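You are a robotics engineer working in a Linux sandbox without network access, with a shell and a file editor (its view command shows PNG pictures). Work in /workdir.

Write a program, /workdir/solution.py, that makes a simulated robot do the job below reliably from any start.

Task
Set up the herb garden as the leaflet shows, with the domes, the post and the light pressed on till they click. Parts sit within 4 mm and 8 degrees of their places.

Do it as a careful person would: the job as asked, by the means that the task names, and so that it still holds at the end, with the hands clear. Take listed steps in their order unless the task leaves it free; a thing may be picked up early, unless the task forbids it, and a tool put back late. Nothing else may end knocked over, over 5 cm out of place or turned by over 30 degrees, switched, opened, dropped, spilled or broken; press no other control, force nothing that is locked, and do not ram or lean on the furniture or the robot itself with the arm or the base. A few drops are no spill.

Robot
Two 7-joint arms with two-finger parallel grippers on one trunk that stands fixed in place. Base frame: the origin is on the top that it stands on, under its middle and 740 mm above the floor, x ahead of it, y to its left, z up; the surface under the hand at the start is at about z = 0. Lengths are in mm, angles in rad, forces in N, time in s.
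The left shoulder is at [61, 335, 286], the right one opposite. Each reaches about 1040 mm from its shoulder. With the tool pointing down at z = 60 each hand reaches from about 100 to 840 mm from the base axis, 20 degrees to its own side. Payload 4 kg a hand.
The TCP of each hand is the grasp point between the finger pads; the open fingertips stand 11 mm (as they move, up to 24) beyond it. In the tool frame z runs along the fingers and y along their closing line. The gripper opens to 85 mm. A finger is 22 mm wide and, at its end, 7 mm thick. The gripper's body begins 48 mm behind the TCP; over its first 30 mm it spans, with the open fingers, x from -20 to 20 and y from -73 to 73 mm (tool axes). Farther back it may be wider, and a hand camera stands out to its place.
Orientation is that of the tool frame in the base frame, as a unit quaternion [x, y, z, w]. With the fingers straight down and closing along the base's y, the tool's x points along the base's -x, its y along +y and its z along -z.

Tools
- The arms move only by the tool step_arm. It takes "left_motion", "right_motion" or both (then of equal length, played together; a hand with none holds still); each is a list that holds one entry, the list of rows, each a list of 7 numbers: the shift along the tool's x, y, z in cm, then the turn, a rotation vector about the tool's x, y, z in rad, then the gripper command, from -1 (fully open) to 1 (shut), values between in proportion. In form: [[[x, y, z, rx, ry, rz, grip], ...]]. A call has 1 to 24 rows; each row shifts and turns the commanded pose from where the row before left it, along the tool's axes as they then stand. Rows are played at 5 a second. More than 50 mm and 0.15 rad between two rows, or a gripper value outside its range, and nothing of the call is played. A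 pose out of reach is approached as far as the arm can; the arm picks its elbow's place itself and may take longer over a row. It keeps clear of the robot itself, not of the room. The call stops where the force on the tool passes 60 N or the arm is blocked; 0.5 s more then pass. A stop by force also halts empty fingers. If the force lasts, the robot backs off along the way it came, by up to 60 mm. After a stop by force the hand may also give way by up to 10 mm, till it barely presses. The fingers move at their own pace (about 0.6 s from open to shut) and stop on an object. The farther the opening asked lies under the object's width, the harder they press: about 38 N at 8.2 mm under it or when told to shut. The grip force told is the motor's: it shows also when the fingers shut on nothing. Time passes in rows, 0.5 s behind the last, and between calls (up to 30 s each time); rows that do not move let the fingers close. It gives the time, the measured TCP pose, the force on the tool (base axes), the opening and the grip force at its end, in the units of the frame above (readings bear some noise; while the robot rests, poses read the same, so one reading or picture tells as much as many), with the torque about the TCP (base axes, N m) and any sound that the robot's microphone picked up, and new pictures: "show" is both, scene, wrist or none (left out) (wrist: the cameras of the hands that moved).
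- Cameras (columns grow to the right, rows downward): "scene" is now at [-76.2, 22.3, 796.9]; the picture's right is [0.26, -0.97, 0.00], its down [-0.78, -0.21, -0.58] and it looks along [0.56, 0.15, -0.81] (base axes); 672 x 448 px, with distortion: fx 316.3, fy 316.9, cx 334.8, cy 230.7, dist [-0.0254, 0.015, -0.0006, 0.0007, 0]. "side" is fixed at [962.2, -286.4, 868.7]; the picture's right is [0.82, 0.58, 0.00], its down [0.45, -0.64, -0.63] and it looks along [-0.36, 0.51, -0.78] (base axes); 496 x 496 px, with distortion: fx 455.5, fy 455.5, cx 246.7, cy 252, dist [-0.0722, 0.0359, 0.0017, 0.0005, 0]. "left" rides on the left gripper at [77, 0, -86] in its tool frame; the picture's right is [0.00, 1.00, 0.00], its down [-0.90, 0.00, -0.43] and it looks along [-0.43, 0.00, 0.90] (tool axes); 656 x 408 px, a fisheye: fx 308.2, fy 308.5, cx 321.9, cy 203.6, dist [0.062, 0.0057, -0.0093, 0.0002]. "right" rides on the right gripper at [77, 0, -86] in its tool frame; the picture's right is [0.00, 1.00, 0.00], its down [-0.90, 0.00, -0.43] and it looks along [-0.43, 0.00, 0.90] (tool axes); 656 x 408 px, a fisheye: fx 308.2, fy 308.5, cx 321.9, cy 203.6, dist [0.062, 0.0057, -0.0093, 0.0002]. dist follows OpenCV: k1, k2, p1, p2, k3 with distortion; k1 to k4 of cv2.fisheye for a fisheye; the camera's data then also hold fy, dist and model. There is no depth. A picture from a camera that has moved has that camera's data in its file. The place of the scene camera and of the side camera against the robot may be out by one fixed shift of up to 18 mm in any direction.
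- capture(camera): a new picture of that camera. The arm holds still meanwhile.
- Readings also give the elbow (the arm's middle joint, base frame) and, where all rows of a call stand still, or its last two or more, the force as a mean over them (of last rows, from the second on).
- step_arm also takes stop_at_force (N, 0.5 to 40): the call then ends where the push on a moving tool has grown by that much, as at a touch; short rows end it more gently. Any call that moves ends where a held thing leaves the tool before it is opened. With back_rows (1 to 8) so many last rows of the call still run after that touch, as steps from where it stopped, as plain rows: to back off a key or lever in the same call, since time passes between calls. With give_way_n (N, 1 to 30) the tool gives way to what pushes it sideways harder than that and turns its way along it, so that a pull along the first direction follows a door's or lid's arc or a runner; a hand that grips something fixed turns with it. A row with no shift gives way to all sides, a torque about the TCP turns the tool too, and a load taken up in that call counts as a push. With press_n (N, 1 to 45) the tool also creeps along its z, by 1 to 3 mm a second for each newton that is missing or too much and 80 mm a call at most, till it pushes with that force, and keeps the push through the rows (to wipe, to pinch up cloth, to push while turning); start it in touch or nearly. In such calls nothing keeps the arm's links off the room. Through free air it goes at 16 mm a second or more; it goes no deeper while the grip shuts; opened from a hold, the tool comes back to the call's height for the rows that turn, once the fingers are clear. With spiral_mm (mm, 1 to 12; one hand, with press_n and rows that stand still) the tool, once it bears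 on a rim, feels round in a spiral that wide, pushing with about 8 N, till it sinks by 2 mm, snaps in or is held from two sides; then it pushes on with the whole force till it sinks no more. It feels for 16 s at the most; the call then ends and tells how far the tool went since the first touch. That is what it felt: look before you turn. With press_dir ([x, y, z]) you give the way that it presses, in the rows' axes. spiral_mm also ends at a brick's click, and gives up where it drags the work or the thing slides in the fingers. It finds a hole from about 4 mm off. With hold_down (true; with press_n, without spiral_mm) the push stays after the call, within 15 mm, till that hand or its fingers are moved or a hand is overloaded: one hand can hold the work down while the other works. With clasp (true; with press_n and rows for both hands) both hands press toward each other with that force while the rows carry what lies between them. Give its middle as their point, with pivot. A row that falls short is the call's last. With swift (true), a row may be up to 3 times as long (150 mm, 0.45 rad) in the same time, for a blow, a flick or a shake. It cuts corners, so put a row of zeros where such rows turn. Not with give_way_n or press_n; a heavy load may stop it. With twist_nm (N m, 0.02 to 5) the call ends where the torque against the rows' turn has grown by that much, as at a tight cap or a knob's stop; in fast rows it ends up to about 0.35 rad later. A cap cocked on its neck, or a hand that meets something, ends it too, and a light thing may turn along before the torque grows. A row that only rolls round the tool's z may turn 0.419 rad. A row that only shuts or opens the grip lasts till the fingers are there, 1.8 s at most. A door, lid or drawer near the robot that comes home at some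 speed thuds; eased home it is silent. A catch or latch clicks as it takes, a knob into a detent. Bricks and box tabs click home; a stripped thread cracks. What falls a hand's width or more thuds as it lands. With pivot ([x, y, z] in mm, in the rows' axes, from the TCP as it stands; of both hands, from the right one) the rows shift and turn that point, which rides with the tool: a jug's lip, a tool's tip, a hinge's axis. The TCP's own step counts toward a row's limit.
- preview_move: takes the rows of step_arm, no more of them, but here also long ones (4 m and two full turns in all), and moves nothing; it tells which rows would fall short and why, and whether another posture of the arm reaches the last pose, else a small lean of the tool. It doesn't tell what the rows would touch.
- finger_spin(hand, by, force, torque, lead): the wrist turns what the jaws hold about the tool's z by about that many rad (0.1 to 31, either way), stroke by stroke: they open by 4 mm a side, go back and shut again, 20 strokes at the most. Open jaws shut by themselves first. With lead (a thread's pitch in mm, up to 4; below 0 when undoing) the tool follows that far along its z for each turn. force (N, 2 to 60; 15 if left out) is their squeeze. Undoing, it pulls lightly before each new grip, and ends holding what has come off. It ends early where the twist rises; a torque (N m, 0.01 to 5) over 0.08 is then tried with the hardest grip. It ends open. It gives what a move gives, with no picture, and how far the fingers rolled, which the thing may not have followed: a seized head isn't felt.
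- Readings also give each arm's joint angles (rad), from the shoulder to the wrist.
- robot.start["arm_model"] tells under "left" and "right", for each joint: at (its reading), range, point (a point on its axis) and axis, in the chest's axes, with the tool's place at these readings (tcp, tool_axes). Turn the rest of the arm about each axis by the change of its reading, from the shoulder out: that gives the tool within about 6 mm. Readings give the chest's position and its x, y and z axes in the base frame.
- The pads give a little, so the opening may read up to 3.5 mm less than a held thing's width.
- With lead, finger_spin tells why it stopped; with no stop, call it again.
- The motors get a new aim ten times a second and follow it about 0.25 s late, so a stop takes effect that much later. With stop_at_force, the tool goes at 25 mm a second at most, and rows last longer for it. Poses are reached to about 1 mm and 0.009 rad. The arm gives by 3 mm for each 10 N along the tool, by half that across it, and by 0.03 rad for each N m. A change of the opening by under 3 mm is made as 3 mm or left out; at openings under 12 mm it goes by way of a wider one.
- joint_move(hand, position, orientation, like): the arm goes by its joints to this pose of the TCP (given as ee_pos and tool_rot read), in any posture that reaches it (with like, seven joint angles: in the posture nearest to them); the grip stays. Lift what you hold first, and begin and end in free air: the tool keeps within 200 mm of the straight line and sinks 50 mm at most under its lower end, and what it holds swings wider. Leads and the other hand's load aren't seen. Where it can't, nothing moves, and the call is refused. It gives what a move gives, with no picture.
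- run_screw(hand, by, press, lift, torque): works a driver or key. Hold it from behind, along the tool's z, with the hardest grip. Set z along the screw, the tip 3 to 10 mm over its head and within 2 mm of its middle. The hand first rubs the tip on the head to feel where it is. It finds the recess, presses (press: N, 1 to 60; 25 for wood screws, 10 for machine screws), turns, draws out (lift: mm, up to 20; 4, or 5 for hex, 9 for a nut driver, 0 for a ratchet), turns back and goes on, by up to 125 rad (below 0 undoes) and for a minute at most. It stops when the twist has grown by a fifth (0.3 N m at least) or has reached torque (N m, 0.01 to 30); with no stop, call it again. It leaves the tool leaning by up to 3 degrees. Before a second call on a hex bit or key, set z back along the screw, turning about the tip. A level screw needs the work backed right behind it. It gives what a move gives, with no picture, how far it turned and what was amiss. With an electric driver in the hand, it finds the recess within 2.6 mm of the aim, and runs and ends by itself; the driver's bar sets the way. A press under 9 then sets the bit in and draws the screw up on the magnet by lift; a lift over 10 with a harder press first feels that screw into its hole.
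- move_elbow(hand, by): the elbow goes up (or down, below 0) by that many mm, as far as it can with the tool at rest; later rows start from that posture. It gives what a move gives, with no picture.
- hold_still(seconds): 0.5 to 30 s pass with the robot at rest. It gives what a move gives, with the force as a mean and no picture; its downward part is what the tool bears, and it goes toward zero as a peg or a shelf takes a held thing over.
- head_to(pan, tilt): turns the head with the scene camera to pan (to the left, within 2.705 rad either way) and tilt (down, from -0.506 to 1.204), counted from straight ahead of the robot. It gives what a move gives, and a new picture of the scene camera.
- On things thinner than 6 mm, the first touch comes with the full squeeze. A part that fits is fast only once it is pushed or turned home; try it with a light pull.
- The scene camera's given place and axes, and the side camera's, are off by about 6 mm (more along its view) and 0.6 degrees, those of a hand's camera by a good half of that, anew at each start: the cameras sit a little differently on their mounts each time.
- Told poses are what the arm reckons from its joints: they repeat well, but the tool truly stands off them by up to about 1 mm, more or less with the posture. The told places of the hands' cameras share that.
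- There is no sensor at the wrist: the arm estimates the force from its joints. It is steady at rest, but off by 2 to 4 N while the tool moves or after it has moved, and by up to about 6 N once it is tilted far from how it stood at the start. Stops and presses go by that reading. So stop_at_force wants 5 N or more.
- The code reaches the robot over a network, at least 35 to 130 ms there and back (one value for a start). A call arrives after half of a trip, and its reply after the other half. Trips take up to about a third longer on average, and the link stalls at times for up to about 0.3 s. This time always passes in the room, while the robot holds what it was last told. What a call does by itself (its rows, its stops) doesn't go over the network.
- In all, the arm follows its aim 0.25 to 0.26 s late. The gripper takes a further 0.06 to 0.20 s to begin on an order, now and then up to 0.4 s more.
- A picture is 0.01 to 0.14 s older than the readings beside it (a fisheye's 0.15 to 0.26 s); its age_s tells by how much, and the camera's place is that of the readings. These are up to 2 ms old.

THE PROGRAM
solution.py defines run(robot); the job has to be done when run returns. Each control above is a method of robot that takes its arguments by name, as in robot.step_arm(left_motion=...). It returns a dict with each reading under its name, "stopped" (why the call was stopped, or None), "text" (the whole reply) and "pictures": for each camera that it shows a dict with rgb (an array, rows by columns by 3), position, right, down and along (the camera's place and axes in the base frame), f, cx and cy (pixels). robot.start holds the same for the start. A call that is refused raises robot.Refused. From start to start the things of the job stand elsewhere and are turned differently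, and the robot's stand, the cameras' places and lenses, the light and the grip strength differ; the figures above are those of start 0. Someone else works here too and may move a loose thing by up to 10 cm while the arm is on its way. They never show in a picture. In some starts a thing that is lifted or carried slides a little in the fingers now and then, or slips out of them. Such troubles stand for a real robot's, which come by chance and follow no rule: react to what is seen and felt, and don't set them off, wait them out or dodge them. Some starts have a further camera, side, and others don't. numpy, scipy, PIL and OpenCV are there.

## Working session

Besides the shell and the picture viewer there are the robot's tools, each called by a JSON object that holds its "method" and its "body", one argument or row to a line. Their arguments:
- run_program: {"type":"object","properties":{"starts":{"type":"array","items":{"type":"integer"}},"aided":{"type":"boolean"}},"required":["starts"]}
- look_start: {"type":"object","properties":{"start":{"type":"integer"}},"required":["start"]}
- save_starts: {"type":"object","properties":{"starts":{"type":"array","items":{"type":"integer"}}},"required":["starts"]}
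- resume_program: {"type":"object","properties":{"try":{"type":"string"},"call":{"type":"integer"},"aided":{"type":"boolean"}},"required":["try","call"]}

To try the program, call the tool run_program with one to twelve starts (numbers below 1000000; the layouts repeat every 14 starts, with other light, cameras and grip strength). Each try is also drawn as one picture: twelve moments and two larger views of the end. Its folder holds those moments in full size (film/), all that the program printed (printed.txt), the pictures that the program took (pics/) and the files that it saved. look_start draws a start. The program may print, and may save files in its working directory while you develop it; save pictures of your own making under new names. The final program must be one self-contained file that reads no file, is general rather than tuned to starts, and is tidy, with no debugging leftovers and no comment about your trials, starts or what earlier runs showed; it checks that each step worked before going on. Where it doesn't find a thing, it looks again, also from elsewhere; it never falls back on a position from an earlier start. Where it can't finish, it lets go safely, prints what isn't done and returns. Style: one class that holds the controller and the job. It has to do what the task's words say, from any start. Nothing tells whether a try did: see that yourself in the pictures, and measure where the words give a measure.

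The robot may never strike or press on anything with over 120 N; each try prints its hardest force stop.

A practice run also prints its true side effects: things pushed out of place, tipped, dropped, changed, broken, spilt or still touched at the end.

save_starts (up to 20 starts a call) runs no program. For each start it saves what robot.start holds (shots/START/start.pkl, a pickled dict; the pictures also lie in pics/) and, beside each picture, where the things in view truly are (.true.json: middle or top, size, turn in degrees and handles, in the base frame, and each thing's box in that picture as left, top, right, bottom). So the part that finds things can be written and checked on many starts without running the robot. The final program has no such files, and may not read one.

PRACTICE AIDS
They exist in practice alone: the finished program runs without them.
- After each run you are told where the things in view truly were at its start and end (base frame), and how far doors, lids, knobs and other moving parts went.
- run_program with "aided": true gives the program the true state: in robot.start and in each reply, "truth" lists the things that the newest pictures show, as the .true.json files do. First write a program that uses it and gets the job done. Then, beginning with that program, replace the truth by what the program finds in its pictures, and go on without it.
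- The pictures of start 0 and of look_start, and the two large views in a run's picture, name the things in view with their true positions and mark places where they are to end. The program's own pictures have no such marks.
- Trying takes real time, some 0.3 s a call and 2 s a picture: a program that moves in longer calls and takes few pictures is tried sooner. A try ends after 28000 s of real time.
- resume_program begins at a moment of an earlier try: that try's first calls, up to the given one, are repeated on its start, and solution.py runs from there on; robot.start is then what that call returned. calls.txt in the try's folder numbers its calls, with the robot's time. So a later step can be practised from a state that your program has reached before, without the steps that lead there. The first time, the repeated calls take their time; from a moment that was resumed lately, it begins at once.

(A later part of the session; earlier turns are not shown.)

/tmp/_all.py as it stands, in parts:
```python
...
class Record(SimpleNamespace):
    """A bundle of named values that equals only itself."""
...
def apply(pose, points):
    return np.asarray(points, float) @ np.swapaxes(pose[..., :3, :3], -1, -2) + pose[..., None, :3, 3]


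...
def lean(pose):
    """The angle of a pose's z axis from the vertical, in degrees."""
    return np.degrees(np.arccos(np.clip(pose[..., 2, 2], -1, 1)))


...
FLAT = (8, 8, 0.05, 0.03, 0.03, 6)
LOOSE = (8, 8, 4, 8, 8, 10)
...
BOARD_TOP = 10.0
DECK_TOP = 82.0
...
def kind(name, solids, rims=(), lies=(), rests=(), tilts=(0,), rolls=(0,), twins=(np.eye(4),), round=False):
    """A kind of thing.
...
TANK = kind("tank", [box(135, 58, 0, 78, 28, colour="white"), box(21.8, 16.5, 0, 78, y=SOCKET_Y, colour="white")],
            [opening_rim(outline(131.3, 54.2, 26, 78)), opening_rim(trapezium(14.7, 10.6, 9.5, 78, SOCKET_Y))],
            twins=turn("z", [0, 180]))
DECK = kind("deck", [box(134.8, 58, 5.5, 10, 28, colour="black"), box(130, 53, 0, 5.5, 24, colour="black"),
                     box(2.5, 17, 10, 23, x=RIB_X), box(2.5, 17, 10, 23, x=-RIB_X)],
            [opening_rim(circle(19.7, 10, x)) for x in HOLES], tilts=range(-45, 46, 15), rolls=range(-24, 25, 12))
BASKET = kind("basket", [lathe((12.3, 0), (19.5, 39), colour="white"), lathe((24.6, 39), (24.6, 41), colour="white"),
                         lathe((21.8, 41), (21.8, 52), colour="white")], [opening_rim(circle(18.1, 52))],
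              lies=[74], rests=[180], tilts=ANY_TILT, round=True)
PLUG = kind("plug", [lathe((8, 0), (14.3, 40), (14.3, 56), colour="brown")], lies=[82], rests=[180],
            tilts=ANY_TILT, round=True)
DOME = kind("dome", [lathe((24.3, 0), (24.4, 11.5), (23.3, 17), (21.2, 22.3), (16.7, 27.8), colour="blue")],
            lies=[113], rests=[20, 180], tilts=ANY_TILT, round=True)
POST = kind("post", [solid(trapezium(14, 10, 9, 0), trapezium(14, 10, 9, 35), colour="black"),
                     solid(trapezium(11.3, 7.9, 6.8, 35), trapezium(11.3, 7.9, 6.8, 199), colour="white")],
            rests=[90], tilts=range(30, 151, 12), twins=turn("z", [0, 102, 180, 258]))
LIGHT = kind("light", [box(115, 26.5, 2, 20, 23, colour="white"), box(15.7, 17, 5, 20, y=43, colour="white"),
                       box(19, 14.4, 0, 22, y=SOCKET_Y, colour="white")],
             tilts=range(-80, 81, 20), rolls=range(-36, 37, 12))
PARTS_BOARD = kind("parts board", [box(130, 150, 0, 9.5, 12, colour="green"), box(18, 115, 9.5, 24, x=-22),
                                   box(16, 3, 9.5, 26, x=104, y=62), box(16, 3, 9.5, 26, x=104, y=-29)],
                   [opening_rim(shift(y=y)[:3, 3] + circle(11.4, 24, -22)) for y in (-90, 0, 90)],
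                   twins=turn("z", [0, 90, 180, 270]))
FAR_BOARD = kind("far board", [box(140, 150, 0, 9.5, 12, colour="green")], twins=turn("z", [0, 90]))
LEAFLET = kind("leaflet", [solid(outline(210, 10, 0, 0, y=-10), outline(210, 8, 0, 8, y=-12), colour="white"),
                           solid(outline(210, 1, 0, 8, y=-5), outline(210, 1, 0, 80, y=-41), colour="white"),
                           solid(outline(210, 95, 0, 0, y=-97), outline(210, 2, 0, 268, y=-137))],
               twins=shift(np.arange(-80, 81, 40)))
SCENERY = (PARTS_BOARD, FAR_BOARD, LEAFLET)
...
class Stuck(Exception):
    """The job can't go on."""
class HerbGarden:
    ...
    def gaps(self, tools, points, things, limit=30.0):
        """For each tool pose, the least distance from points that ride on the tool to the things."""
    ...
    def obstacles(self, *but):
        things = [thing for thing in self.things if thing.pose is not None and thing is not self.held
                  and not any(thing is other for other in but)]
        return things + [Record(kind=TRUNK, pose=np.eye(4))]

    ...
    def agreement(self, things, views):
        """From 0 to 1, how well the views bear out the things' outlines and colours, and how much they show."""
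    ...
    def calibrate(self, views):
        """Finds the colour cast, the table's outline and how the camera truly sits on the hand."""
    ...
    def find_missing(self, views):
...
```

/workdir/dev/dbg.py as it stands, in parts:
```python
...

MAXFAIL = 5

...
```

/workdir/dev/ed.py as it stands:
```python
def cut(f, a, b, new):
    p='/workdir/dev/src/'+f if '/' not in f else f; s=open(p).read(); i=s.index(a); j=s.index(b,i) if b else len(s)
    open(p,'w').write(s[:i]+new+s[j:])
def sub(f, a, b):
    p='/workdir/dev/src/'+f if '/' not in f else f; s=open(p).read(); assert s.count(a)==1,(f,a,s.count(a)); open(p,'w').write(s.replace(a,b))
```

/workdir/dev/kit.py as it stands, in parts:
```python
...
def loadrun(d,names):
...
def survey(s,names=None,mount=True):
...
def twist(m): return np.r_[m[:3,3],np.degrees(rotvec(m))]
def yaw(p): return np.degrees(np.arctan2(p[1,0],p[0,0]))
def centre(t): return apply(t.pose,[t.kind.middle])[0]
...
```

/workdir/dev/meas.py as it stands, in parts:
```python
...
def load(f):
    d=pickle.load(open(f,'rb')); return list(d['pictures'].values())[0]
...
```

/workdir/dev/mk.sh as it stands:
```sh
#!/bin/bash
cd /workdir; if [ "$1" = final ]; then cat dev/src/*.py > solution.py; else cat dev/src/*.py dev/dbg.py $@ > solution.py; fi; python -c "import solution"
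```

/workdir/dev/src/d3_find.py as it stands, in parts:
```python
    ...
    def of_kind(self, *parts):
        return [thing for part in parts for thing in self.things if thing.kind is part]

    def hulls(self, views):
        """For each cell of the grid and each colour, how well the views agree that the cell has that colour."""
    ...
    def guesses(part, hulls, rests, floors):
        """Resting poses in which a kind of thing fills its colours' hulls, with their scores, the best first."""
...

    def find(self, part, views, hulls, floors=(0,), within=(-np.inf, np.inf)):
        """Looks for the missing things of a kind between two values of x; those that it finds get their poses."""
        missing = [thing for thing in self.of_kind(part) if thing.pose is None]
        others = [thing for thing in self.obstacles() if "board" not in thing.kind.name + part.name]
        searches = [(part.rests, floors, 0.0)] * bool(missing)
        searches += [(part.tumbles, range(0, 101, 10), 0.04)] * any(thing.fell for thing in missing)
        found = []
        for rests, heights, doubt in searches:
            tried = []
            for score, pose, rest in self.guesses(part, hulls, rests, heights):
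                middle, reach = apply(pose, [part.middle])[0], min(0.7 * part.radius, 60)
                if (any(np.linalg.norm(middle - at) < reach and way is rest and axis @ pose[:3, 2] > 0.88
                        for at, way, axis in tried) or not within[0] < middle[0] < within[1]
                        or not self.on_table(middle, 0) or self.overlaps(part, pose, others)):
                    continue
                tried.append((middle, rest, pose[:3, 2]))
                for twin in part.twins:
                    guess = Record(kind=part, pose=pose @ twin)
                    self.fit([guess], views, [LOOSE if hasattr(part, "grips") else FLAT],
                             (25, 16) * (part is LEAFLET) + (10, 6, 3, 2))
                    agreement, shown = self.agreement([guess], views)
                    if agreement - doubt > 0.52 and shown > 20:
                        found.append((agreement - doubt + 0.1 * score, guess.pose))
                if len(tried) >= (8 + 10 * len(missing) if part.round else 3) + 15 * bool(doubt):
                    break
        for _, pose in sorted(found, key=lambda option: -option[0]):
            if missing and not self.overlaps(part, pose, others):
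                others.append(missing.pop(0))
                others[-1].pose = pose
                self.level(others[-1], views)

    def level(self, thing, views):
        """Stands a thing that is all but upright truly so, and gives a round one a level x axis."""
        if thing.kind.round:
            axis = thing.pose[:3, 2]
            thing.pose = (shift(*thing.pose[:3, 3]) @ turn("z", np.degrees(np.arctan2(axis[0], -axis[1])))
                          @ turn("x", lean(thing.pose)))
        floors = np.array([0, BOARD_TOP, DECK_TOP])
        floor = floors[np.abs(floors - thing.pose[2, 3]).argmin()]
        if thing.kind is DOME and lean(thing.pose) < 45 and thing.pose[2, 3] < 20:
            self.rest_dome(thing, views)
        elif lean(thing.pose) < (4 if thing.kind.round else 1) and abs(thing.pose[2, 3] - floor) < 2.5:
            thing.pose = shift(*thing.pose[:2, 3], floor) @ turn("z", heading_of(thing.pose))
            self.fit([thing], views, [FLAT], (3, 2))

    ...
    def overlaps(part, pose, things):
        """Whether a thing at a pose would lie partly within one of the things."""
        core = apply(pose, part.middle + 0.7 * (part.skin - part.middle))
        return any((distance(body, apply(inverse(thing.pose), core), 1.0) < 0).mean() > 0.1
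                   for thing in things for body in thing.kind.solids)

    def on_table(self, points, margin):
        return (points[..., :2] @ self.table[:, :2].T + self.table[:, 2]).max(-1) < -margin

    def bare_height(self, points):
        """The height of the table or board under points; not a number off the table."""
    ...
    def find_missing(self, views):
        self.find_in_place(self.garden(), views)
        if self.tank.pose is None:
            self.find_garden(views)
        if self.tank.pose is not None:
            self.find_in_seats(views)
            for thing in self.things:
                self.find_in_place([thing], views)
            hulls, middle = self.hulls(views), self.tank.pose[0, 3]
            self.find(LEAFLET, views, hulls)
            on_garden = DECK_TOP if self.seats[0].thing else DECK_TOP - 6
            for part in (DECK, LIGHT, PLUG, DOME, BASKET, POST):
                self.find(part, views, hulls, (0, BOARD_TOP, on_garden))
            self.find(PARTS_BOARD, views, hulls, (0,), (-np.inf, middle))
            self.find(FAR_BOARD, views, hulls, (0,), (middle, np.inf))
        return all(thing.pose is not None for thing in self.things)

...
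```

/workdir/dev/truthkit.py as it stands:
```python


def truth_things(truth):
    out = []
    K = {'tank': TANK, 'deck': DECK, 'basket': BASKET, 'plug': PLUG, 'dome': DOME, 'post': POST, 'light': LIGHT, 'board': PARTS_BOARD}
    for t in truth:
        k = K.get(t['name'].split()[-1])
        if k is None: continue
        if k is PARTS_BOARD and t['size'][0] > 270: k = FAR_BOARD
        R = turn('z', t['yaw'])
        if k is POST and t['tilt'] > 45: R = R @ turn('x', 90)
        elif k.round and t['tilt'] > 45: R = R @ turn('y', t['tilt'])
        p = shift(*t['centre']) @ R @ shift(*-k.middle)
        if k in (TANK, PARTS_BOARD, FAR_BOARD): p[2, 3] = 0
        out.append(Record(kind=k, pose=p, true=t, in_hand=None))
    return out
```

View /tmp/m.png

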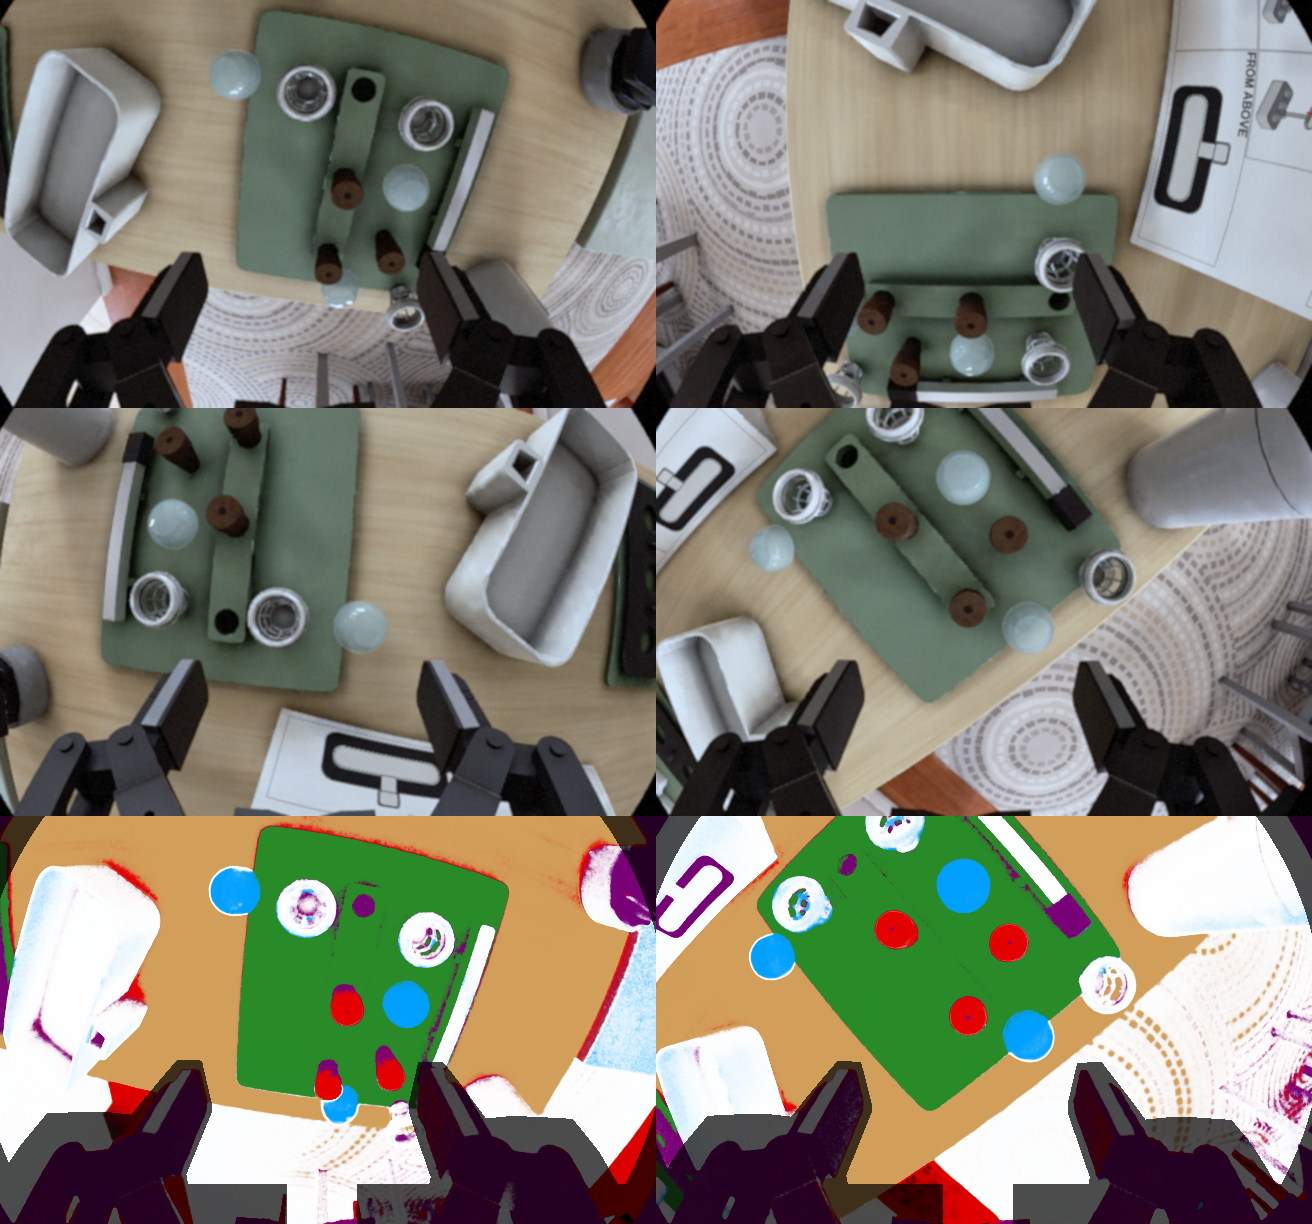

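```bash
cd /workdir; cat > /tmp/b4.py <<'E'
exec(open('/workdir/dev/kit.py').read())
np.set_printoptions(precision=0)
s=30
g=survey(s,[f's{i}' for i in range(13) if i!=1],mount=False)
g.calibrate(g.views)
f0=g.fit
def fit(things,views,*a,**k):
    b=centre(things[0]); lb=lean(things[0].pose); f0(things,views,*a,**k)
    if things[0].kind in (BASKET,) : print(things[0].kind.name,b,'%.0f'%lb,'->',centre(things[0]),'%.0f'%lean(things[0].pose),'%.2f/%.0f'%g.agreement(things,views))
g.fit=fit
g.find_missing(g.views)
E
python /tmp/b4.py
```

```text
basket [660.  -5.  96.] 74 -> [660.  -5.  96.] 74 0.30/68
basket [680. -35.  30.] 74 -> [678. -37.  30.] 78 0.34/62
basket [730. -40.  20.] 74 -> [733. -44.  22.] 73 0.34/51
basket [130. 320.  96.] 74 -> [130. 323.  97.] 76 0.20/156
basket [545. -10.  30.] 74 -> [545. -12.  28.] 74 0.26/142
basket [190. 345.  36.] 0 -> [188. 347.  36.] 2 0.65/220
basket [800. 395.  96.] 74 -> [801. 396.  96.] 73 0.21/109
basket [685. -30.  30.] 74 -> [685. -30.  30.] 74 0.23/65
basket [375.  25.  30.] 74 -> [378.  22.  27.] 75 0.26/202
basket [630. -35.  96.] 74 -> [632. -35.  95.] 75 0.23/56
basket [240. 125.  26.] 0 -> [238. 126.  35.] 8 0.65/272
basket [665.   0.  96.] 74 -> [663.  -4.  97.] 71 0.31/73
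basket [790. 405.  96.] 74 -> [792. 405.  97.] 75 0.22/125
basket [955. 375.  96.] 74 -> [950. 374.  96.] 82 0.15/121
basket [180. 350.  30.] 74 -> [180. 351.  30.] 70 0.42/185
basket [700. -35.  30.] 74 -> [700. -36.  31.] 75 0.25/61
basket [785. 390. 102.] 180 -> [783. 390. 103.] 179 0.21/121
basket [740. -40.  20.] 74 -> [739. -40.  20.] 75 0.15/71
basket [380.  20.  30.] 74 -> [378.  20.  29.] 81 0.27/217
basket [605. -20.  30.] 74 -> [604. -22.  30.] 76 0.24/83
basket [735. -40.  20.] 74 -> [733. -46.  21.] 77 0.37/44
basket [660. 405.  26.] 180 -> [660. 403.  26.] 177 0.22/73
basket [635. 375.  96.] 74 -> [634. 376.  96.] 75 0.23/101
basket [640. -40.  96.] 74 -> [642. -38.  96.] 73 0.22/54
basket [375.  20.  30.] 74 -> [378.  22.  30.] 69 0.25/241
basket [ 235. -135.   30.] 74 -> [ 236. -136.   30.] 74 0.07/13
basket [610.   5.  96.] 74 -> [614.   4.  97.] 77 0.26/82
basket [130. 320.  96.] 74 -> [129. 322.  96.] 76 0.20/161
basket [790. 400.  96.] 74 -> [789. 401.  97.] 73 0.21/110
basket [785. 385. 102.] 0 -> [786. 382. 102.] 1 0.20/138
basket [630. -35.  96.] 74 -> [627. -32.  95.] 73 0.22/67
basket [ 240. -140.   30.] 74 -> [ 240. -139.   30.] 74 0.26/14
basket [380.  20.  36.] 0 -> [376.  17.  32.] 2 0.25/243
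basket [505. 405.  96.] 74 -> [504. 405.  95.] 74 0.31/160
basket [740. -40.  26.] 180 -> [740. -46.  27.] 179 0.30/54
basket [160. 130.  20.] 74 -> [158. 131.  20.] 75 0.23/156
basket [655. 405.  30.] 74 -> [653. 401.  30.] 74 0.23/96
basket [660. -15.  96.] 74 -> [659. -15.  96.] 77 0.30/81
basket [187. 347.  36.] 0 -> [189. 347.  36.] 0 0.65/221
```

```bash
cd /workdir; cat > /tmp/e1.py <<'E'
exec(open('/workdir/dev/ed.py').read())
cut('d3_find.py','    def find(self, part','    def level(self','''    def find(self, part, views, hulls, floors=(0,), within=(-np.inf, np.inf)):
        """Looks for the missing things of a kind between two values of x; those that it finds get their poses."""
        missing = [thing for thing in self.of_kind(part) if thing.pose is None]
        others = [thing for thing in self.obstacles() if "board" not in thing.kind.name + part.name]
        searches = [(part.rests, floors, 0.0)] * bool(missing)
        searches += [(part.tumbles, range(0, 101, 10), 0.04)] * any(thing.fell for thing in missing)
        found, chosen = [], []
        for rests, heights, doubt in searches:
            tried, enough = [], (6 + 6 * len(missing) if part.round else 3) + 15 * bool(doubt)
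            for score, pose, rest in self.guesses(part, hulls, rests, heights):
                middle, reach = apply(pose, [part.middle])[0], min(0.7 * part.radius, 60)
                if (any(np.linalg.norm(middle - at) < reach and way is rest and axis @ pose[:3, 2] > 0.88
                        for at, way, axis in tried) or not within[0] < middle[0] < within[1]
                        or not self.on_table(middle, 0) or not self.can_rest(part, pose, others, 11.0)):
                    continue
                tried.append((middle, rest, pose[:3, 2]))
                for twin in part.twins:
                    guess = Record(kind=part, pose=pose @ twin)
                    self.fit([guess], views, [FLAT if part in (TANK, *SCENERY) else LOOSE],
                             (25, 16) * (part is LEAFLET) + (10, 6, 3, 2))
                    agreement, shown = self.agreement([guess], views)
                    if agreement - doubt > 0.52 and shown > 20 and self.can_rest(part, guess.pose, others, 3.5):
                        found.append((agreement - doubt + 0.1 * score, guess))
                chosen = []
                for _, guess in sorted(found, key=lambda option: -option[0]):
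                    chosen += [guess] * (not self.overlaps(part, guess.pose, chosen))
                if len(tried) >= enough * (1 if len(chosen) >= len(missing) else 3):
                    break
        for thing, guess in zip(missing, chosen):
            thing.pose = guess.pose
            self.level(thing, views)

    def can_rest(self, part, pose, others, slack):
        """Whether a thing at a pose would be borne by something, without being sunk into it."""
        points = apply(pose, part.skin)
        sunk = np.percentile(np.nan_to_num(self.bare_height(points)) - points[:, 2], 90)
        borne = points[:, 2].min() < BOARD_TOP + slack or self.gaps(pose[None], part.skin, others)[0] < slack
        return borne and (sunk < slack or part in (TANK, *SCENERY)) and not self.overlaps(part, pose, others)

''')
cut('d3_find.py','''            hulls, middle = self.hulls(views), self.tank.pose[0, 3]''','''        return all(thing.pose is not None''','''            hulls, middle = self.hulls(views), self.tank.pose[0, 3]
            self.find(LEAFLET, views, hulls)
            self.find(PARTS_BOARD, views, hulls, (0,), (-np.inf, middle))
            self.find(FAR_BOARD, views, hulls, (0,), (middle, np.inf))
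            on_garden = DECK_TOP if self.seats[0].thing else DECK_TOP - 6
            for part in (DECK, LIGHT, PLUG, DOME, BASKET, POST):
                self.find(part, views, hulls, (0, BOARD_TOP, on_garden))
''')
E
python /tmp/e1.py; cat > dev/t18.py <<'E'
exec(open('/workdir/dev/kit.py').read())
np.set_printoptions(precision=1)
# replay the survey of a debug run
for a in sys.argv[1:]:
    d=glob.glob('runs/'+a)[0]
    if os.path.exists(d+'/s0.pkl'):
        g,recs=loadrun(d,[f's{i}' for i in range(13) if i!=1])
    else:
        g,recs=loadrun(d,['v%03d'%i for i in range(12)])
    truth=pickle.load(open(d+'/start.pkl','rb')).get('truth',[])+sum([r['truth'] for r in recs],[])
    t0=time.time(); g.look_from=lambda tools:g.views
    g.search=lambda v=():(_ for _ in ()).throw(Stuck('missing '+str([t.kind.name for t in g.things if t.pose is None])))
    try: g.survey()
    except Stuck as e: print(a,e); continue
    print(a,'%.0fs'%(time.time()-t0),twist(g.mount),' '.join('%.2f'%g.agreement([t],g.views)[0] for t in g.of_kind(*SCENERY)))
    if not truth: continue
    off=centre(g.tank)-[t for t in truth if 'tank' in t['name']][0]['centre']
    for t in g.things[:15]:
        m=[u for u in truth if u['name'].split()[-1]==t.kind.name.split()[-1]]
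        if not m: continue
        u=min(m,key=lambda u:np.linalg.norm(centre(t)-u['centre'])); ag=g.agreement([t],g.views)[0]; e=centre(t)-u['centre']-off
        dy=0 if t.kind.round or t.kind is POST else (yaw(t.pose)-u['yaw']+180)%360-180
        if t.kind in (DECK,FAR_BOARD): dy=(dy+90)%180-90
        if ag<.62 or abs(dy)>1.5 or np.linalg.norm(e)>2.2 or abs(lean(t.pose)-u['tilt'])>2.5 or t.kind is POST and t.pose[2,1]<.9: print('   %-12s'%t.kind.name,e,'tilt %.1f/%d'%(lean(t.pose),u['tilt']),'dyaw %.1f agree %.2f'%(dy,ag))
E
(timeout 570 python dev/t18.py 015_start{28,29,30,31,32,33,34,35,39,40,41} > /tmp/o1.txt 2>&1 &) ; timeout 570 python dev/t18.py 023_start{0,2,3,8} 024_start{4,5,6,7} 025_start{9,10,11} ; sleep 5; cat /tmp/o1.txt
```

```text
023_start0 39s [-0.3 -1.1 -2.5  0.1 -0.3  0.2] 0.84 0.86 0.75
   post         [ 1.7 -0.2 -2.9] tilt 89.9/90 dyaw 0.0 agree 0.80
023_start2 37s [ 0.2  0.7 -1.5 -0.1 -0.1  0.1] 0.89 0.88 0.72
   post         [-9.1 -0.5 -6.7] tilt 90.6/90 dyaw 0.0 agree 0.65
023_start3 36s [ 0.7  3.3  0.6  0.1 -0.   0.1] 0.83 0.88 0.79
   post         [ 1.8 -0.9 -3.4] tilt 89.8/90 dyaw 0.0 agree 0.82
023_start8 41s [ 2.  -1.9 -8.1  0.1  0.2 -0. ] 0.84 0.87 0.74
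   post         [-2.9  0.4 -5.3] tilt 89.8/90 dyaw 0.0 agree 0.71
024_start4 40s [ 0.  -0.7 -6.5  0.3  0.1 -0.5] 0.83 0.77 0.70
   post         [-4.9  0.7 -5.2] tilt 89.8/90 dyaw 0.0 agree 0.69
   dome         [-0.3  1.  -0.8] tilt 16.0/17 dyaw 0.0 agree 0.62
024_start5 38s [ 1.6  2.  -8.1  0.   0.3 -0.1] 0.83 0.87 0.69
024_start6 41s [-0.2  0.   2.6 -0.   0.2  0.1] 0.87 0.84 0.76
   post         [-4.6  0.  -6. ] tilt 90.0/90 dyaw 0.0 agree 0.83
024_start7 36s [-1.7 -1.2  0.2 -0.1 -0.1  0.4] 0.83 0.90 0.78
   post         [-3.1 -0.2 -5.3] tilt 89.9/90 dyaw 0.0 agree 0.74
025_start9 45s [ 2.1 -0.1  0.3 -0.4  0.4 -0.5] 0.85 0.86 0.75
   post         [-2.4  0.  -5.6] tilt 89.9/90 dyaw 0.0 agree 0.81
025_start10 40s [-1.  -0.2 -3.9 -0.2 -0.  -0.4] 0.85 0.89 0.77
   post         [-3.  -1.  -5.4] tilt 90.1/90 dyaw 0.0 agree 0.84
   basket       [-0.1  1.3 -4. ] tilt 3.1/0 dyaw 0.0 agree 0.69
025_start11 37s [-0.7  0.3  2.3 -0.2  0.2  0.4] 0.85 0.88 0.77
   light        [-28.7 -54.7   3.5] tilt 5.9/6 dyaw 180.0 agree 0.61
015_start28 39s [ 3.5 -1.6 -3.1 -0.2 -0.1 -0. ] 0.87 0.88 0.74
   post         [ 1.7 -0.6 -2.8] tilt 89.8/90 dyaw 0.0 agree 0.81
015_start29 38s [-0.3 -0.4  3.2  0.1  0.3 -0. ] 0.87 0.86 0.72
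   post         [ 1.6 -1.1 -2.7] tilt 90.0/90 dyaw 0.0 agree 0.81
015_start30 35s [ 4.2  0.6  2.9 -0.4  0.2 -0. ] 0.83 0.84 0.77
   post         [ 1.6 -0.7 -2.6] tilt 89.7/90 dyaw 0.0 agree 0.79
   basket       [-5.6 -2.9  0.8] tilt 25.7/0 dyaw 0.0 agree 0.62
015_start31 39s [ 1.8 -0.5 -3.2 -0.  -0.1  0.1] 0.80 0.84 0.73
015_start32 38s [ 5.3  1.6 -2.4  0.2  0.4  0.1] 0.85 0.85 0.73
   post         [-2.9  0.1 -5.6] tilt 89.8/90 dyaw 0.0 agree 0.73
015_start33 37s [-0.9 -0.2 -3.3  0.1  0.3 -0.3] 0.86 0.89 0.71
   post         [ 1.  -1.4 -3.5] tilt 90.0/90 dyaw 0.0 agree 0.82
015_start34 38s [ 2.9 -1.7  3.3 -0.1  0.   0.5] 0.84 0.84 0.76
   post         [ 0.7  0.  -3.3] tilt 90.0/90 dyaw 0.0 agree 0.82
015_start35 37s [-0.9 -1.  -0.4  0.   0.1  0.1] 0.85 0.90 0.80
   post         [ -3.2 -35.6  -0.4] tilt 89.9/90 dyaw 0.0 agree 0.71
015_start39 missing ['light']
015_start40 44s [-5.1  1.1  3.9 -0.   0.3  0.3] 0.82 0.85 0.77
015_start41 43s [-0.6  3.  -9.3 -0.2  0.   0.2] 0.83 0.86 0.71
   post         [-2.1 -1.  -3.8] tilt 90.2/90 dyaw 0.0 agree 0.79
```

```bash
cd /workdir; grep -h -m1 "^ *[0-9.]* *post at" runs/02[345]_*/log.txt | cut -c1-130; cat > dev/t19.py <<'E'
exec(open('/workdir/dev/kit.py').read())
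np.set_printoptions(precision=0)
d=glob.glob('runs/'+sys.argv[1])[0]
g,recs=loadrun(d,[f's{i}' for i in range(13) if i!=1] if os.path.exists(d+'/s0.pkl') else ['v%03d'%i for i in range(12)])
truth=pickle.load(open(d+'/start.pkl','rb')).get('truth',[])+sum([r['truth'] for r in recs],[])
print({(u['name'],tuple(u['centre']),u['tilt'],u['yaw']) for u in truth if sys.argv[2] in u['name']})
g.calibrate(g.views)
f0=g.fit
def fit(things,views,*a,**k):
    t=things[0]; b=centre(t); lb=lean(t.pose); y=yaw(t.pose); f0(things,views,*a,**k)
    if t.kind.name==sys.argv[2] and g.agreement(things,views)[0]>float(sys.argv[3]): print(b,'%.0f %.0f'%(lb,y),'->',centre(t),'%.0f %.0f'%(lean(t.pose),yaw(t.pose)),'%.2f/%.0f'%g.agreement(things,views),g.can_rest(t.kind,t.pose,[u for u in g.obstacles() if 'board' not in u.kind.name and u is not t],3.5))
g.fit=fit
g.find_missing(g.views)
E
(python dev/t19.py 015_start39 light 0; python dev/t19.py 015_start35 post 0.5) > /tmp/o1.txt & python dev/t19.py 025_start11 light 0;  python dev/t19.py 015_start30 basket 0.5; wait; cat /tmp/o1.txt
```

```text
  63.0    post at [159.1 198.9  23.8] tilt 89.8 yaw -0.2 | err [ 0.3 -0.4 -0.3] true tilt 90 yaw 0
  68.3    post at [169.5 202.3  23.7] tilt 89.8 yaw 0.1 | err [-0.1 -0.4 -0.3] true tilt 90 yaw 0
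  64.6    post at [171.3 204.4  22.7] tilt 90.0 yaw 0.2 | err [-0.1 -0.9 -1.4] true tilt 90 yaw 0
  64.6    post at [168.8 202.   24.2] tilt 89.9 yaw -0.0 | err [0.5 0.2 0.2] true tilt 90 yaw 0
  65.3    post at [178.  205.5  23.8] tilt 89.8 yaw -5.1 | err [-0.2  0.4 -0.2] true tilt 90 yaw -5
  64.4    post at [156.3 186.   23.4] tilt 89.7 yaw 2.9 | err [-0.1 -1.2 -0.6] true tilt 90 yaw 3
  63.4    post at [166.7 215.4  23.6] tilt 90.1 yaw -1.6 | err [-0.8 -0.2 -0.5] true tilt 90 yaw -2
  63.8    post at [177.8 207.4  23.7] tilt 89.9 yaw -5.1 | err [-0.3 -0.5 -0.3] true tilt 90 yaw -5
  64.1    post at [153.5 200.3  23.8] tilt 90.0 yaw -2.1 | err [-0.3 -1.2 -0.2] true tilt 90 yaw -2
  63.5    post at [174.8 191.   23.5] tilt 89.7 yaw 1.6 | err [ 0.2 -0.1 -0.6] true tilt 90 yaw 1
  76.5    post at [168.9 201.3  23.4] tilt 89.5 yaw 0.2 | err [-0.6 -0.8 -0.7] true tilt 90 yaw 0
  63.4    post at [155.6 188.4  23. ] tilt 89.9 yaw 1.0 | err [-0.1 -0.9 -1. ] true tilt 90 yaw 1
  65.0    post at [178.1 205.2  24. ] tilt 89.8 yaw -5.1 | err [-0.2 -0.  -0.1] true tilt 90 yaw -5
  65.7    post at [162.6 194.2  23.5] tilt 89.8 yaw 0.7 | err [ 0.1  0.1 -0.5] true tilt 90 yaw 0
{('grow light', (1018.0, 182.0, 19.0), 6, -28.0)}
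[1030.  180.   11.] 0 -31 -> [1020.  183.   14.] 4 -28 0.66/244 False
[990. 130.  21.] 0 154 -> [991. 128.  22.] 6 152 0.61/338 True
[1050.  120.   21.] 0 -101 -> [1046.  120.   19.] 6 -103 0.25/312 True
{('grow basket', (190.0, 348.0, 36.0), 0, 127.0), ('grow basket', (240.0, 127.0, 36.0), 0, -43.0), ('grow basket', (348.0, 121.0, 36.0), 0, 89.0)}
[190. 345.  36.] 0 0 -> [188. 347.  36.] 2 0 0.65/220 True
[240. 125.  26.] 0 0 -> [237. 125.  34.] 14 0 0.59/256 True
[345. 120.  36.] 0 0 -> [347. 121.  36.] 0 0 0.76/334 True
[347. 121.  36.] 0 54 -> [347. 121.  36.] 0 54 0.76/335 True
[187. 347.  36.] 0 105 -> [189. 347.  36.] 0 105 0.65/221 True
{('grow light', (1018.0, 181.0, 19.0), 6, -28.0)}
[1030.  180.   11.] 0 -31 -> [1020.  180.   14.] 4 -28 0.67/252 False
[1000.  120.   11.] 0 154 -> [991. 126.  12.] 2 152 0.47/231 False
[1060.  120.   11.] 0 -101 -> [1055.  119.   12.] 4 -97 0.27/242 True
[1070.  390.   11.] 0 -178 -> [1070.  393.    9.] 3 180 0.23/233 True
[940. 150.  21.] 0 154 -> [942. 152.  21.] 6 150 0.33/365 True
[610. 180.  87.] 0 91 -> [618. 180.  82.] 8 94 0.35/587 False
[1150.  110.   11.] 0 -31 -> [1145.  112.   11.] 3 -29 0.30/146 True
[1140.  390.   11.] 0 -178 -> [1139.  392.   10.] 2 179 0.21/178 True
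[970. 210.  21.] 0 -31 -> [967. 208.  24.] 4 -29 0.37/400 True
{('lamp post', (180.0, 208.0, 24.0), 90, -5.0)}
[170. 210.  19.] 90 -8 -> [179. 207.  23.] 90 -5 0.83/371 False
[170. 210.  19.] 90 172 -> [170. 208.  17.] 90 175 0.64/338 True
[170. 210.  19.] 90 172 -> [177. 207.  21.] 90 175 0.58/371 True
[170. 210.  19.] 90 172 -> [178. 207.  17.] 90 161 0.67/326 False
[170. 170.  19.] 90 176 -> [176. 172.  23.] 90 175 0.71/372 True
[170. 170.  19.] 90 -4 -> [173. 173.  18.] 90 -7 0.65/340 True
[170. 170.  19.] 90 -4 -> [174. 173.  21.] 90 -5 0.51/365 True
[170. 170.  19.] 90 -4 -> [167. 173.  17.] 90 -5 0.61/317 True
[410.   0.  19.] 90 -92 -> [410.  -9.   6.] 93 -99 0.60/268 False
```

```bash
cd /workdir; cat > /tmp/e1.py <<'E'
exec(open('/workdir/dev/ed.py').read())
cut('d3_find.py','    def can_rest(self','    def level(self','''    def can_rest(self, part, pose):
        """Whether a thing at a pose would be borne by something, without being sunk into anything."""
        boards = self.of_kind(PARTS_BOARD, FAR_BOARD)
        if part in (TANK, *SCENERY):
            return "board" in part.name or not self.overlaps(part, pose, self.obstacles(*boards))
        points = apply(pose, part.skin)
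        height = points[:, 2] - np.nan_to_num(self.bare_height(points))
        unseen = BOARD_TOP * (sum(board.pose is not None for board in boards) < 2)
        borne = min(height.min() - unseen, self.gaps(pose[None], part.skin, self.obstacles())[0]) < 9
        return borne and np.percentile(height, 10) > -3.5 and not self.overlaps(part, pose, self.obstacles(*boards))

''')
sub('d3_find.py','''        others = [thing for thing in self.obstacles() if "board" not in thing.kind.name + part.name]
''','')
sub('d3_find.py','self.can_rest(part, pose, others, 11.0)','self.can_rest(part, pose)')
sub('d3_find.py','self.can_rest(part, guess.pose, others, 3.5)','self.can_rest(part, guess.pose)')
sub('d3_find.py','''        found, chosen = [], []
''','''        found, chosen, spread = [], [], FLAT if part in (TANK, *SCENERY) else LOOSE
''')
sub('d3_find.py','''                    self.fit([guess], views, [FLAT if part in (TANK, *SCENERY) else LOOSE],
                             (25, 16) * (part is LEAFLET) + (10, 6, 3, 2))
''','''                    self.fit([guess], views, [spread], (25, 16) * (part is LEAFLET) + (10, 6, 3, 2))
''')
sub('d3_find.py','''            thing.pose = guess.pose
            self.level(thing, views)
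''','''            thing.pose = guess.pose
            self.fit([thing], views, [spread], (4, 2.5, 2))
            self.level(thing, views)
''')
E
python /tmp/e1.py; sed -i "s/,g.can_rest(.*$/,g.can_rest(t.kind,t.pose))/" dev/t19.py
(timeout 570 python dev/t18.py 015_start{28,29,30,31,32,33,34,35,39,40,41} > /tmp/o1.txt 2>&1 &) ; timeout 570 python dev/t18.py 023_start{0,2,3,8} 024_start{4,5,6,7} 025_start{9,10,11} ; sleep 5; cat /tmp/o1.txt
```

```text
023_start0 53s [-0.2 -1.1 -2.5  0.1 -0.3  0.2] 0.84 0.86 0.75
023_start2 45s [ 0.2  0.7 -1.5 -0.1 -0.1  0.1] 0.87 0.88 0.72
023_start3 42s [ 0.7  3.4  0.6  0.1 -0.   0.1] 0.83 0.88 0.79
023_start8 43s [ 2.  -1.9 -8.   0.1  0.2 -0. ] 0.84 0.87 0.74
024_start4 41s [ 0.  -0.7 -6.5  0.3  0.1 -0.5] 0.82 0.77 0.70
   dome         [-0.3  1.  -0.8] tilt 16.0/17 dyaw 0.0 agree 0.62
024_start5 41s [ 1.6  2.  -8.1  0.   0.3 -0.1] 0.83 0.87 0.69
024_start6 39s [-0.3  0.1  2.6 -0.   0.2  0.1] 0.87 0.83 0.76
024_start7 41s [-1.7 -1.2  0.2 -0.1 -0.1  0.4] 0.83 0.90 0.78
025_start9 40s [ 2.1 -0.   0.3 -0.4  0.4 -0.5] 0.85 0.86 0.75
025_start10 37s [-1.  -0.2 -3.9 -0.2 -0.  -0.4] 0.85 0.89 0.77
025_start11 43s [-0.7  0.3  2.3 -0.2  0.2  0.4] 0.85 0.88 0.77
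015_start28 51s [ 3.5 -1.6 -3.1 -0.2 -0.1 -0. ] 0.87 0.88 0.74
015_start29 44s [-0.3 -0.4  3.2  0.1  0.3 -0. ] 0.87 0.86 0.72
015_start30 43s [ 4.2  0.7  2.9 -0.4  0.2 -0. ] 0.83 0.84 0.77
015_start31 41s [ 1.8 -0.5 -3.2 -0.  -0.1  0.1] 0.80 0.84 0.73
015_start32 39s [ 5.3  1.6 -2.4  0.2  0.4  0.1] 0.85 0.85 0.73
015_start33 43s [-0.9 -0.2 -3.3  0.1  0.3 -0.3] 0.86 0.89 0.71
015_start34 43s [ 2.9 -1.7  3.3 -0.1  0.   0.5] 0.84 0.84 0.76
015_start35 44s [-0.9 -1.  -0.4  0.   0.1  0.1] 0.85 0.90 0.80
015_start39 41s [ 0.5 -3.  -2.3 -0.4 -0.1 -0. ] 0.84 0.89 0.71
015_start40 37s [-5.1  1.1  3.9 -0.   0.3  0.3] 0.82 0.85 0.77
015_start41 39s [-0.6  3.  -9.3 -0.2  0.   0.2] 0.83 0.86 0.71
```

```bash
cd /workdir; python dev/t16.py 025_start4 77 80 2>&1 | tail -3; sed -i 's/^MAXFAIL = 5/MAXFAIL = 9/' dev/dbg.py; dev/mk.sh
```

```text
True 34s
dome [517.4  69.   21.7] err [2.4 1.  0.7] tilt 114 true 114 0.76/70
   FAIL no grip reaches the dome
```

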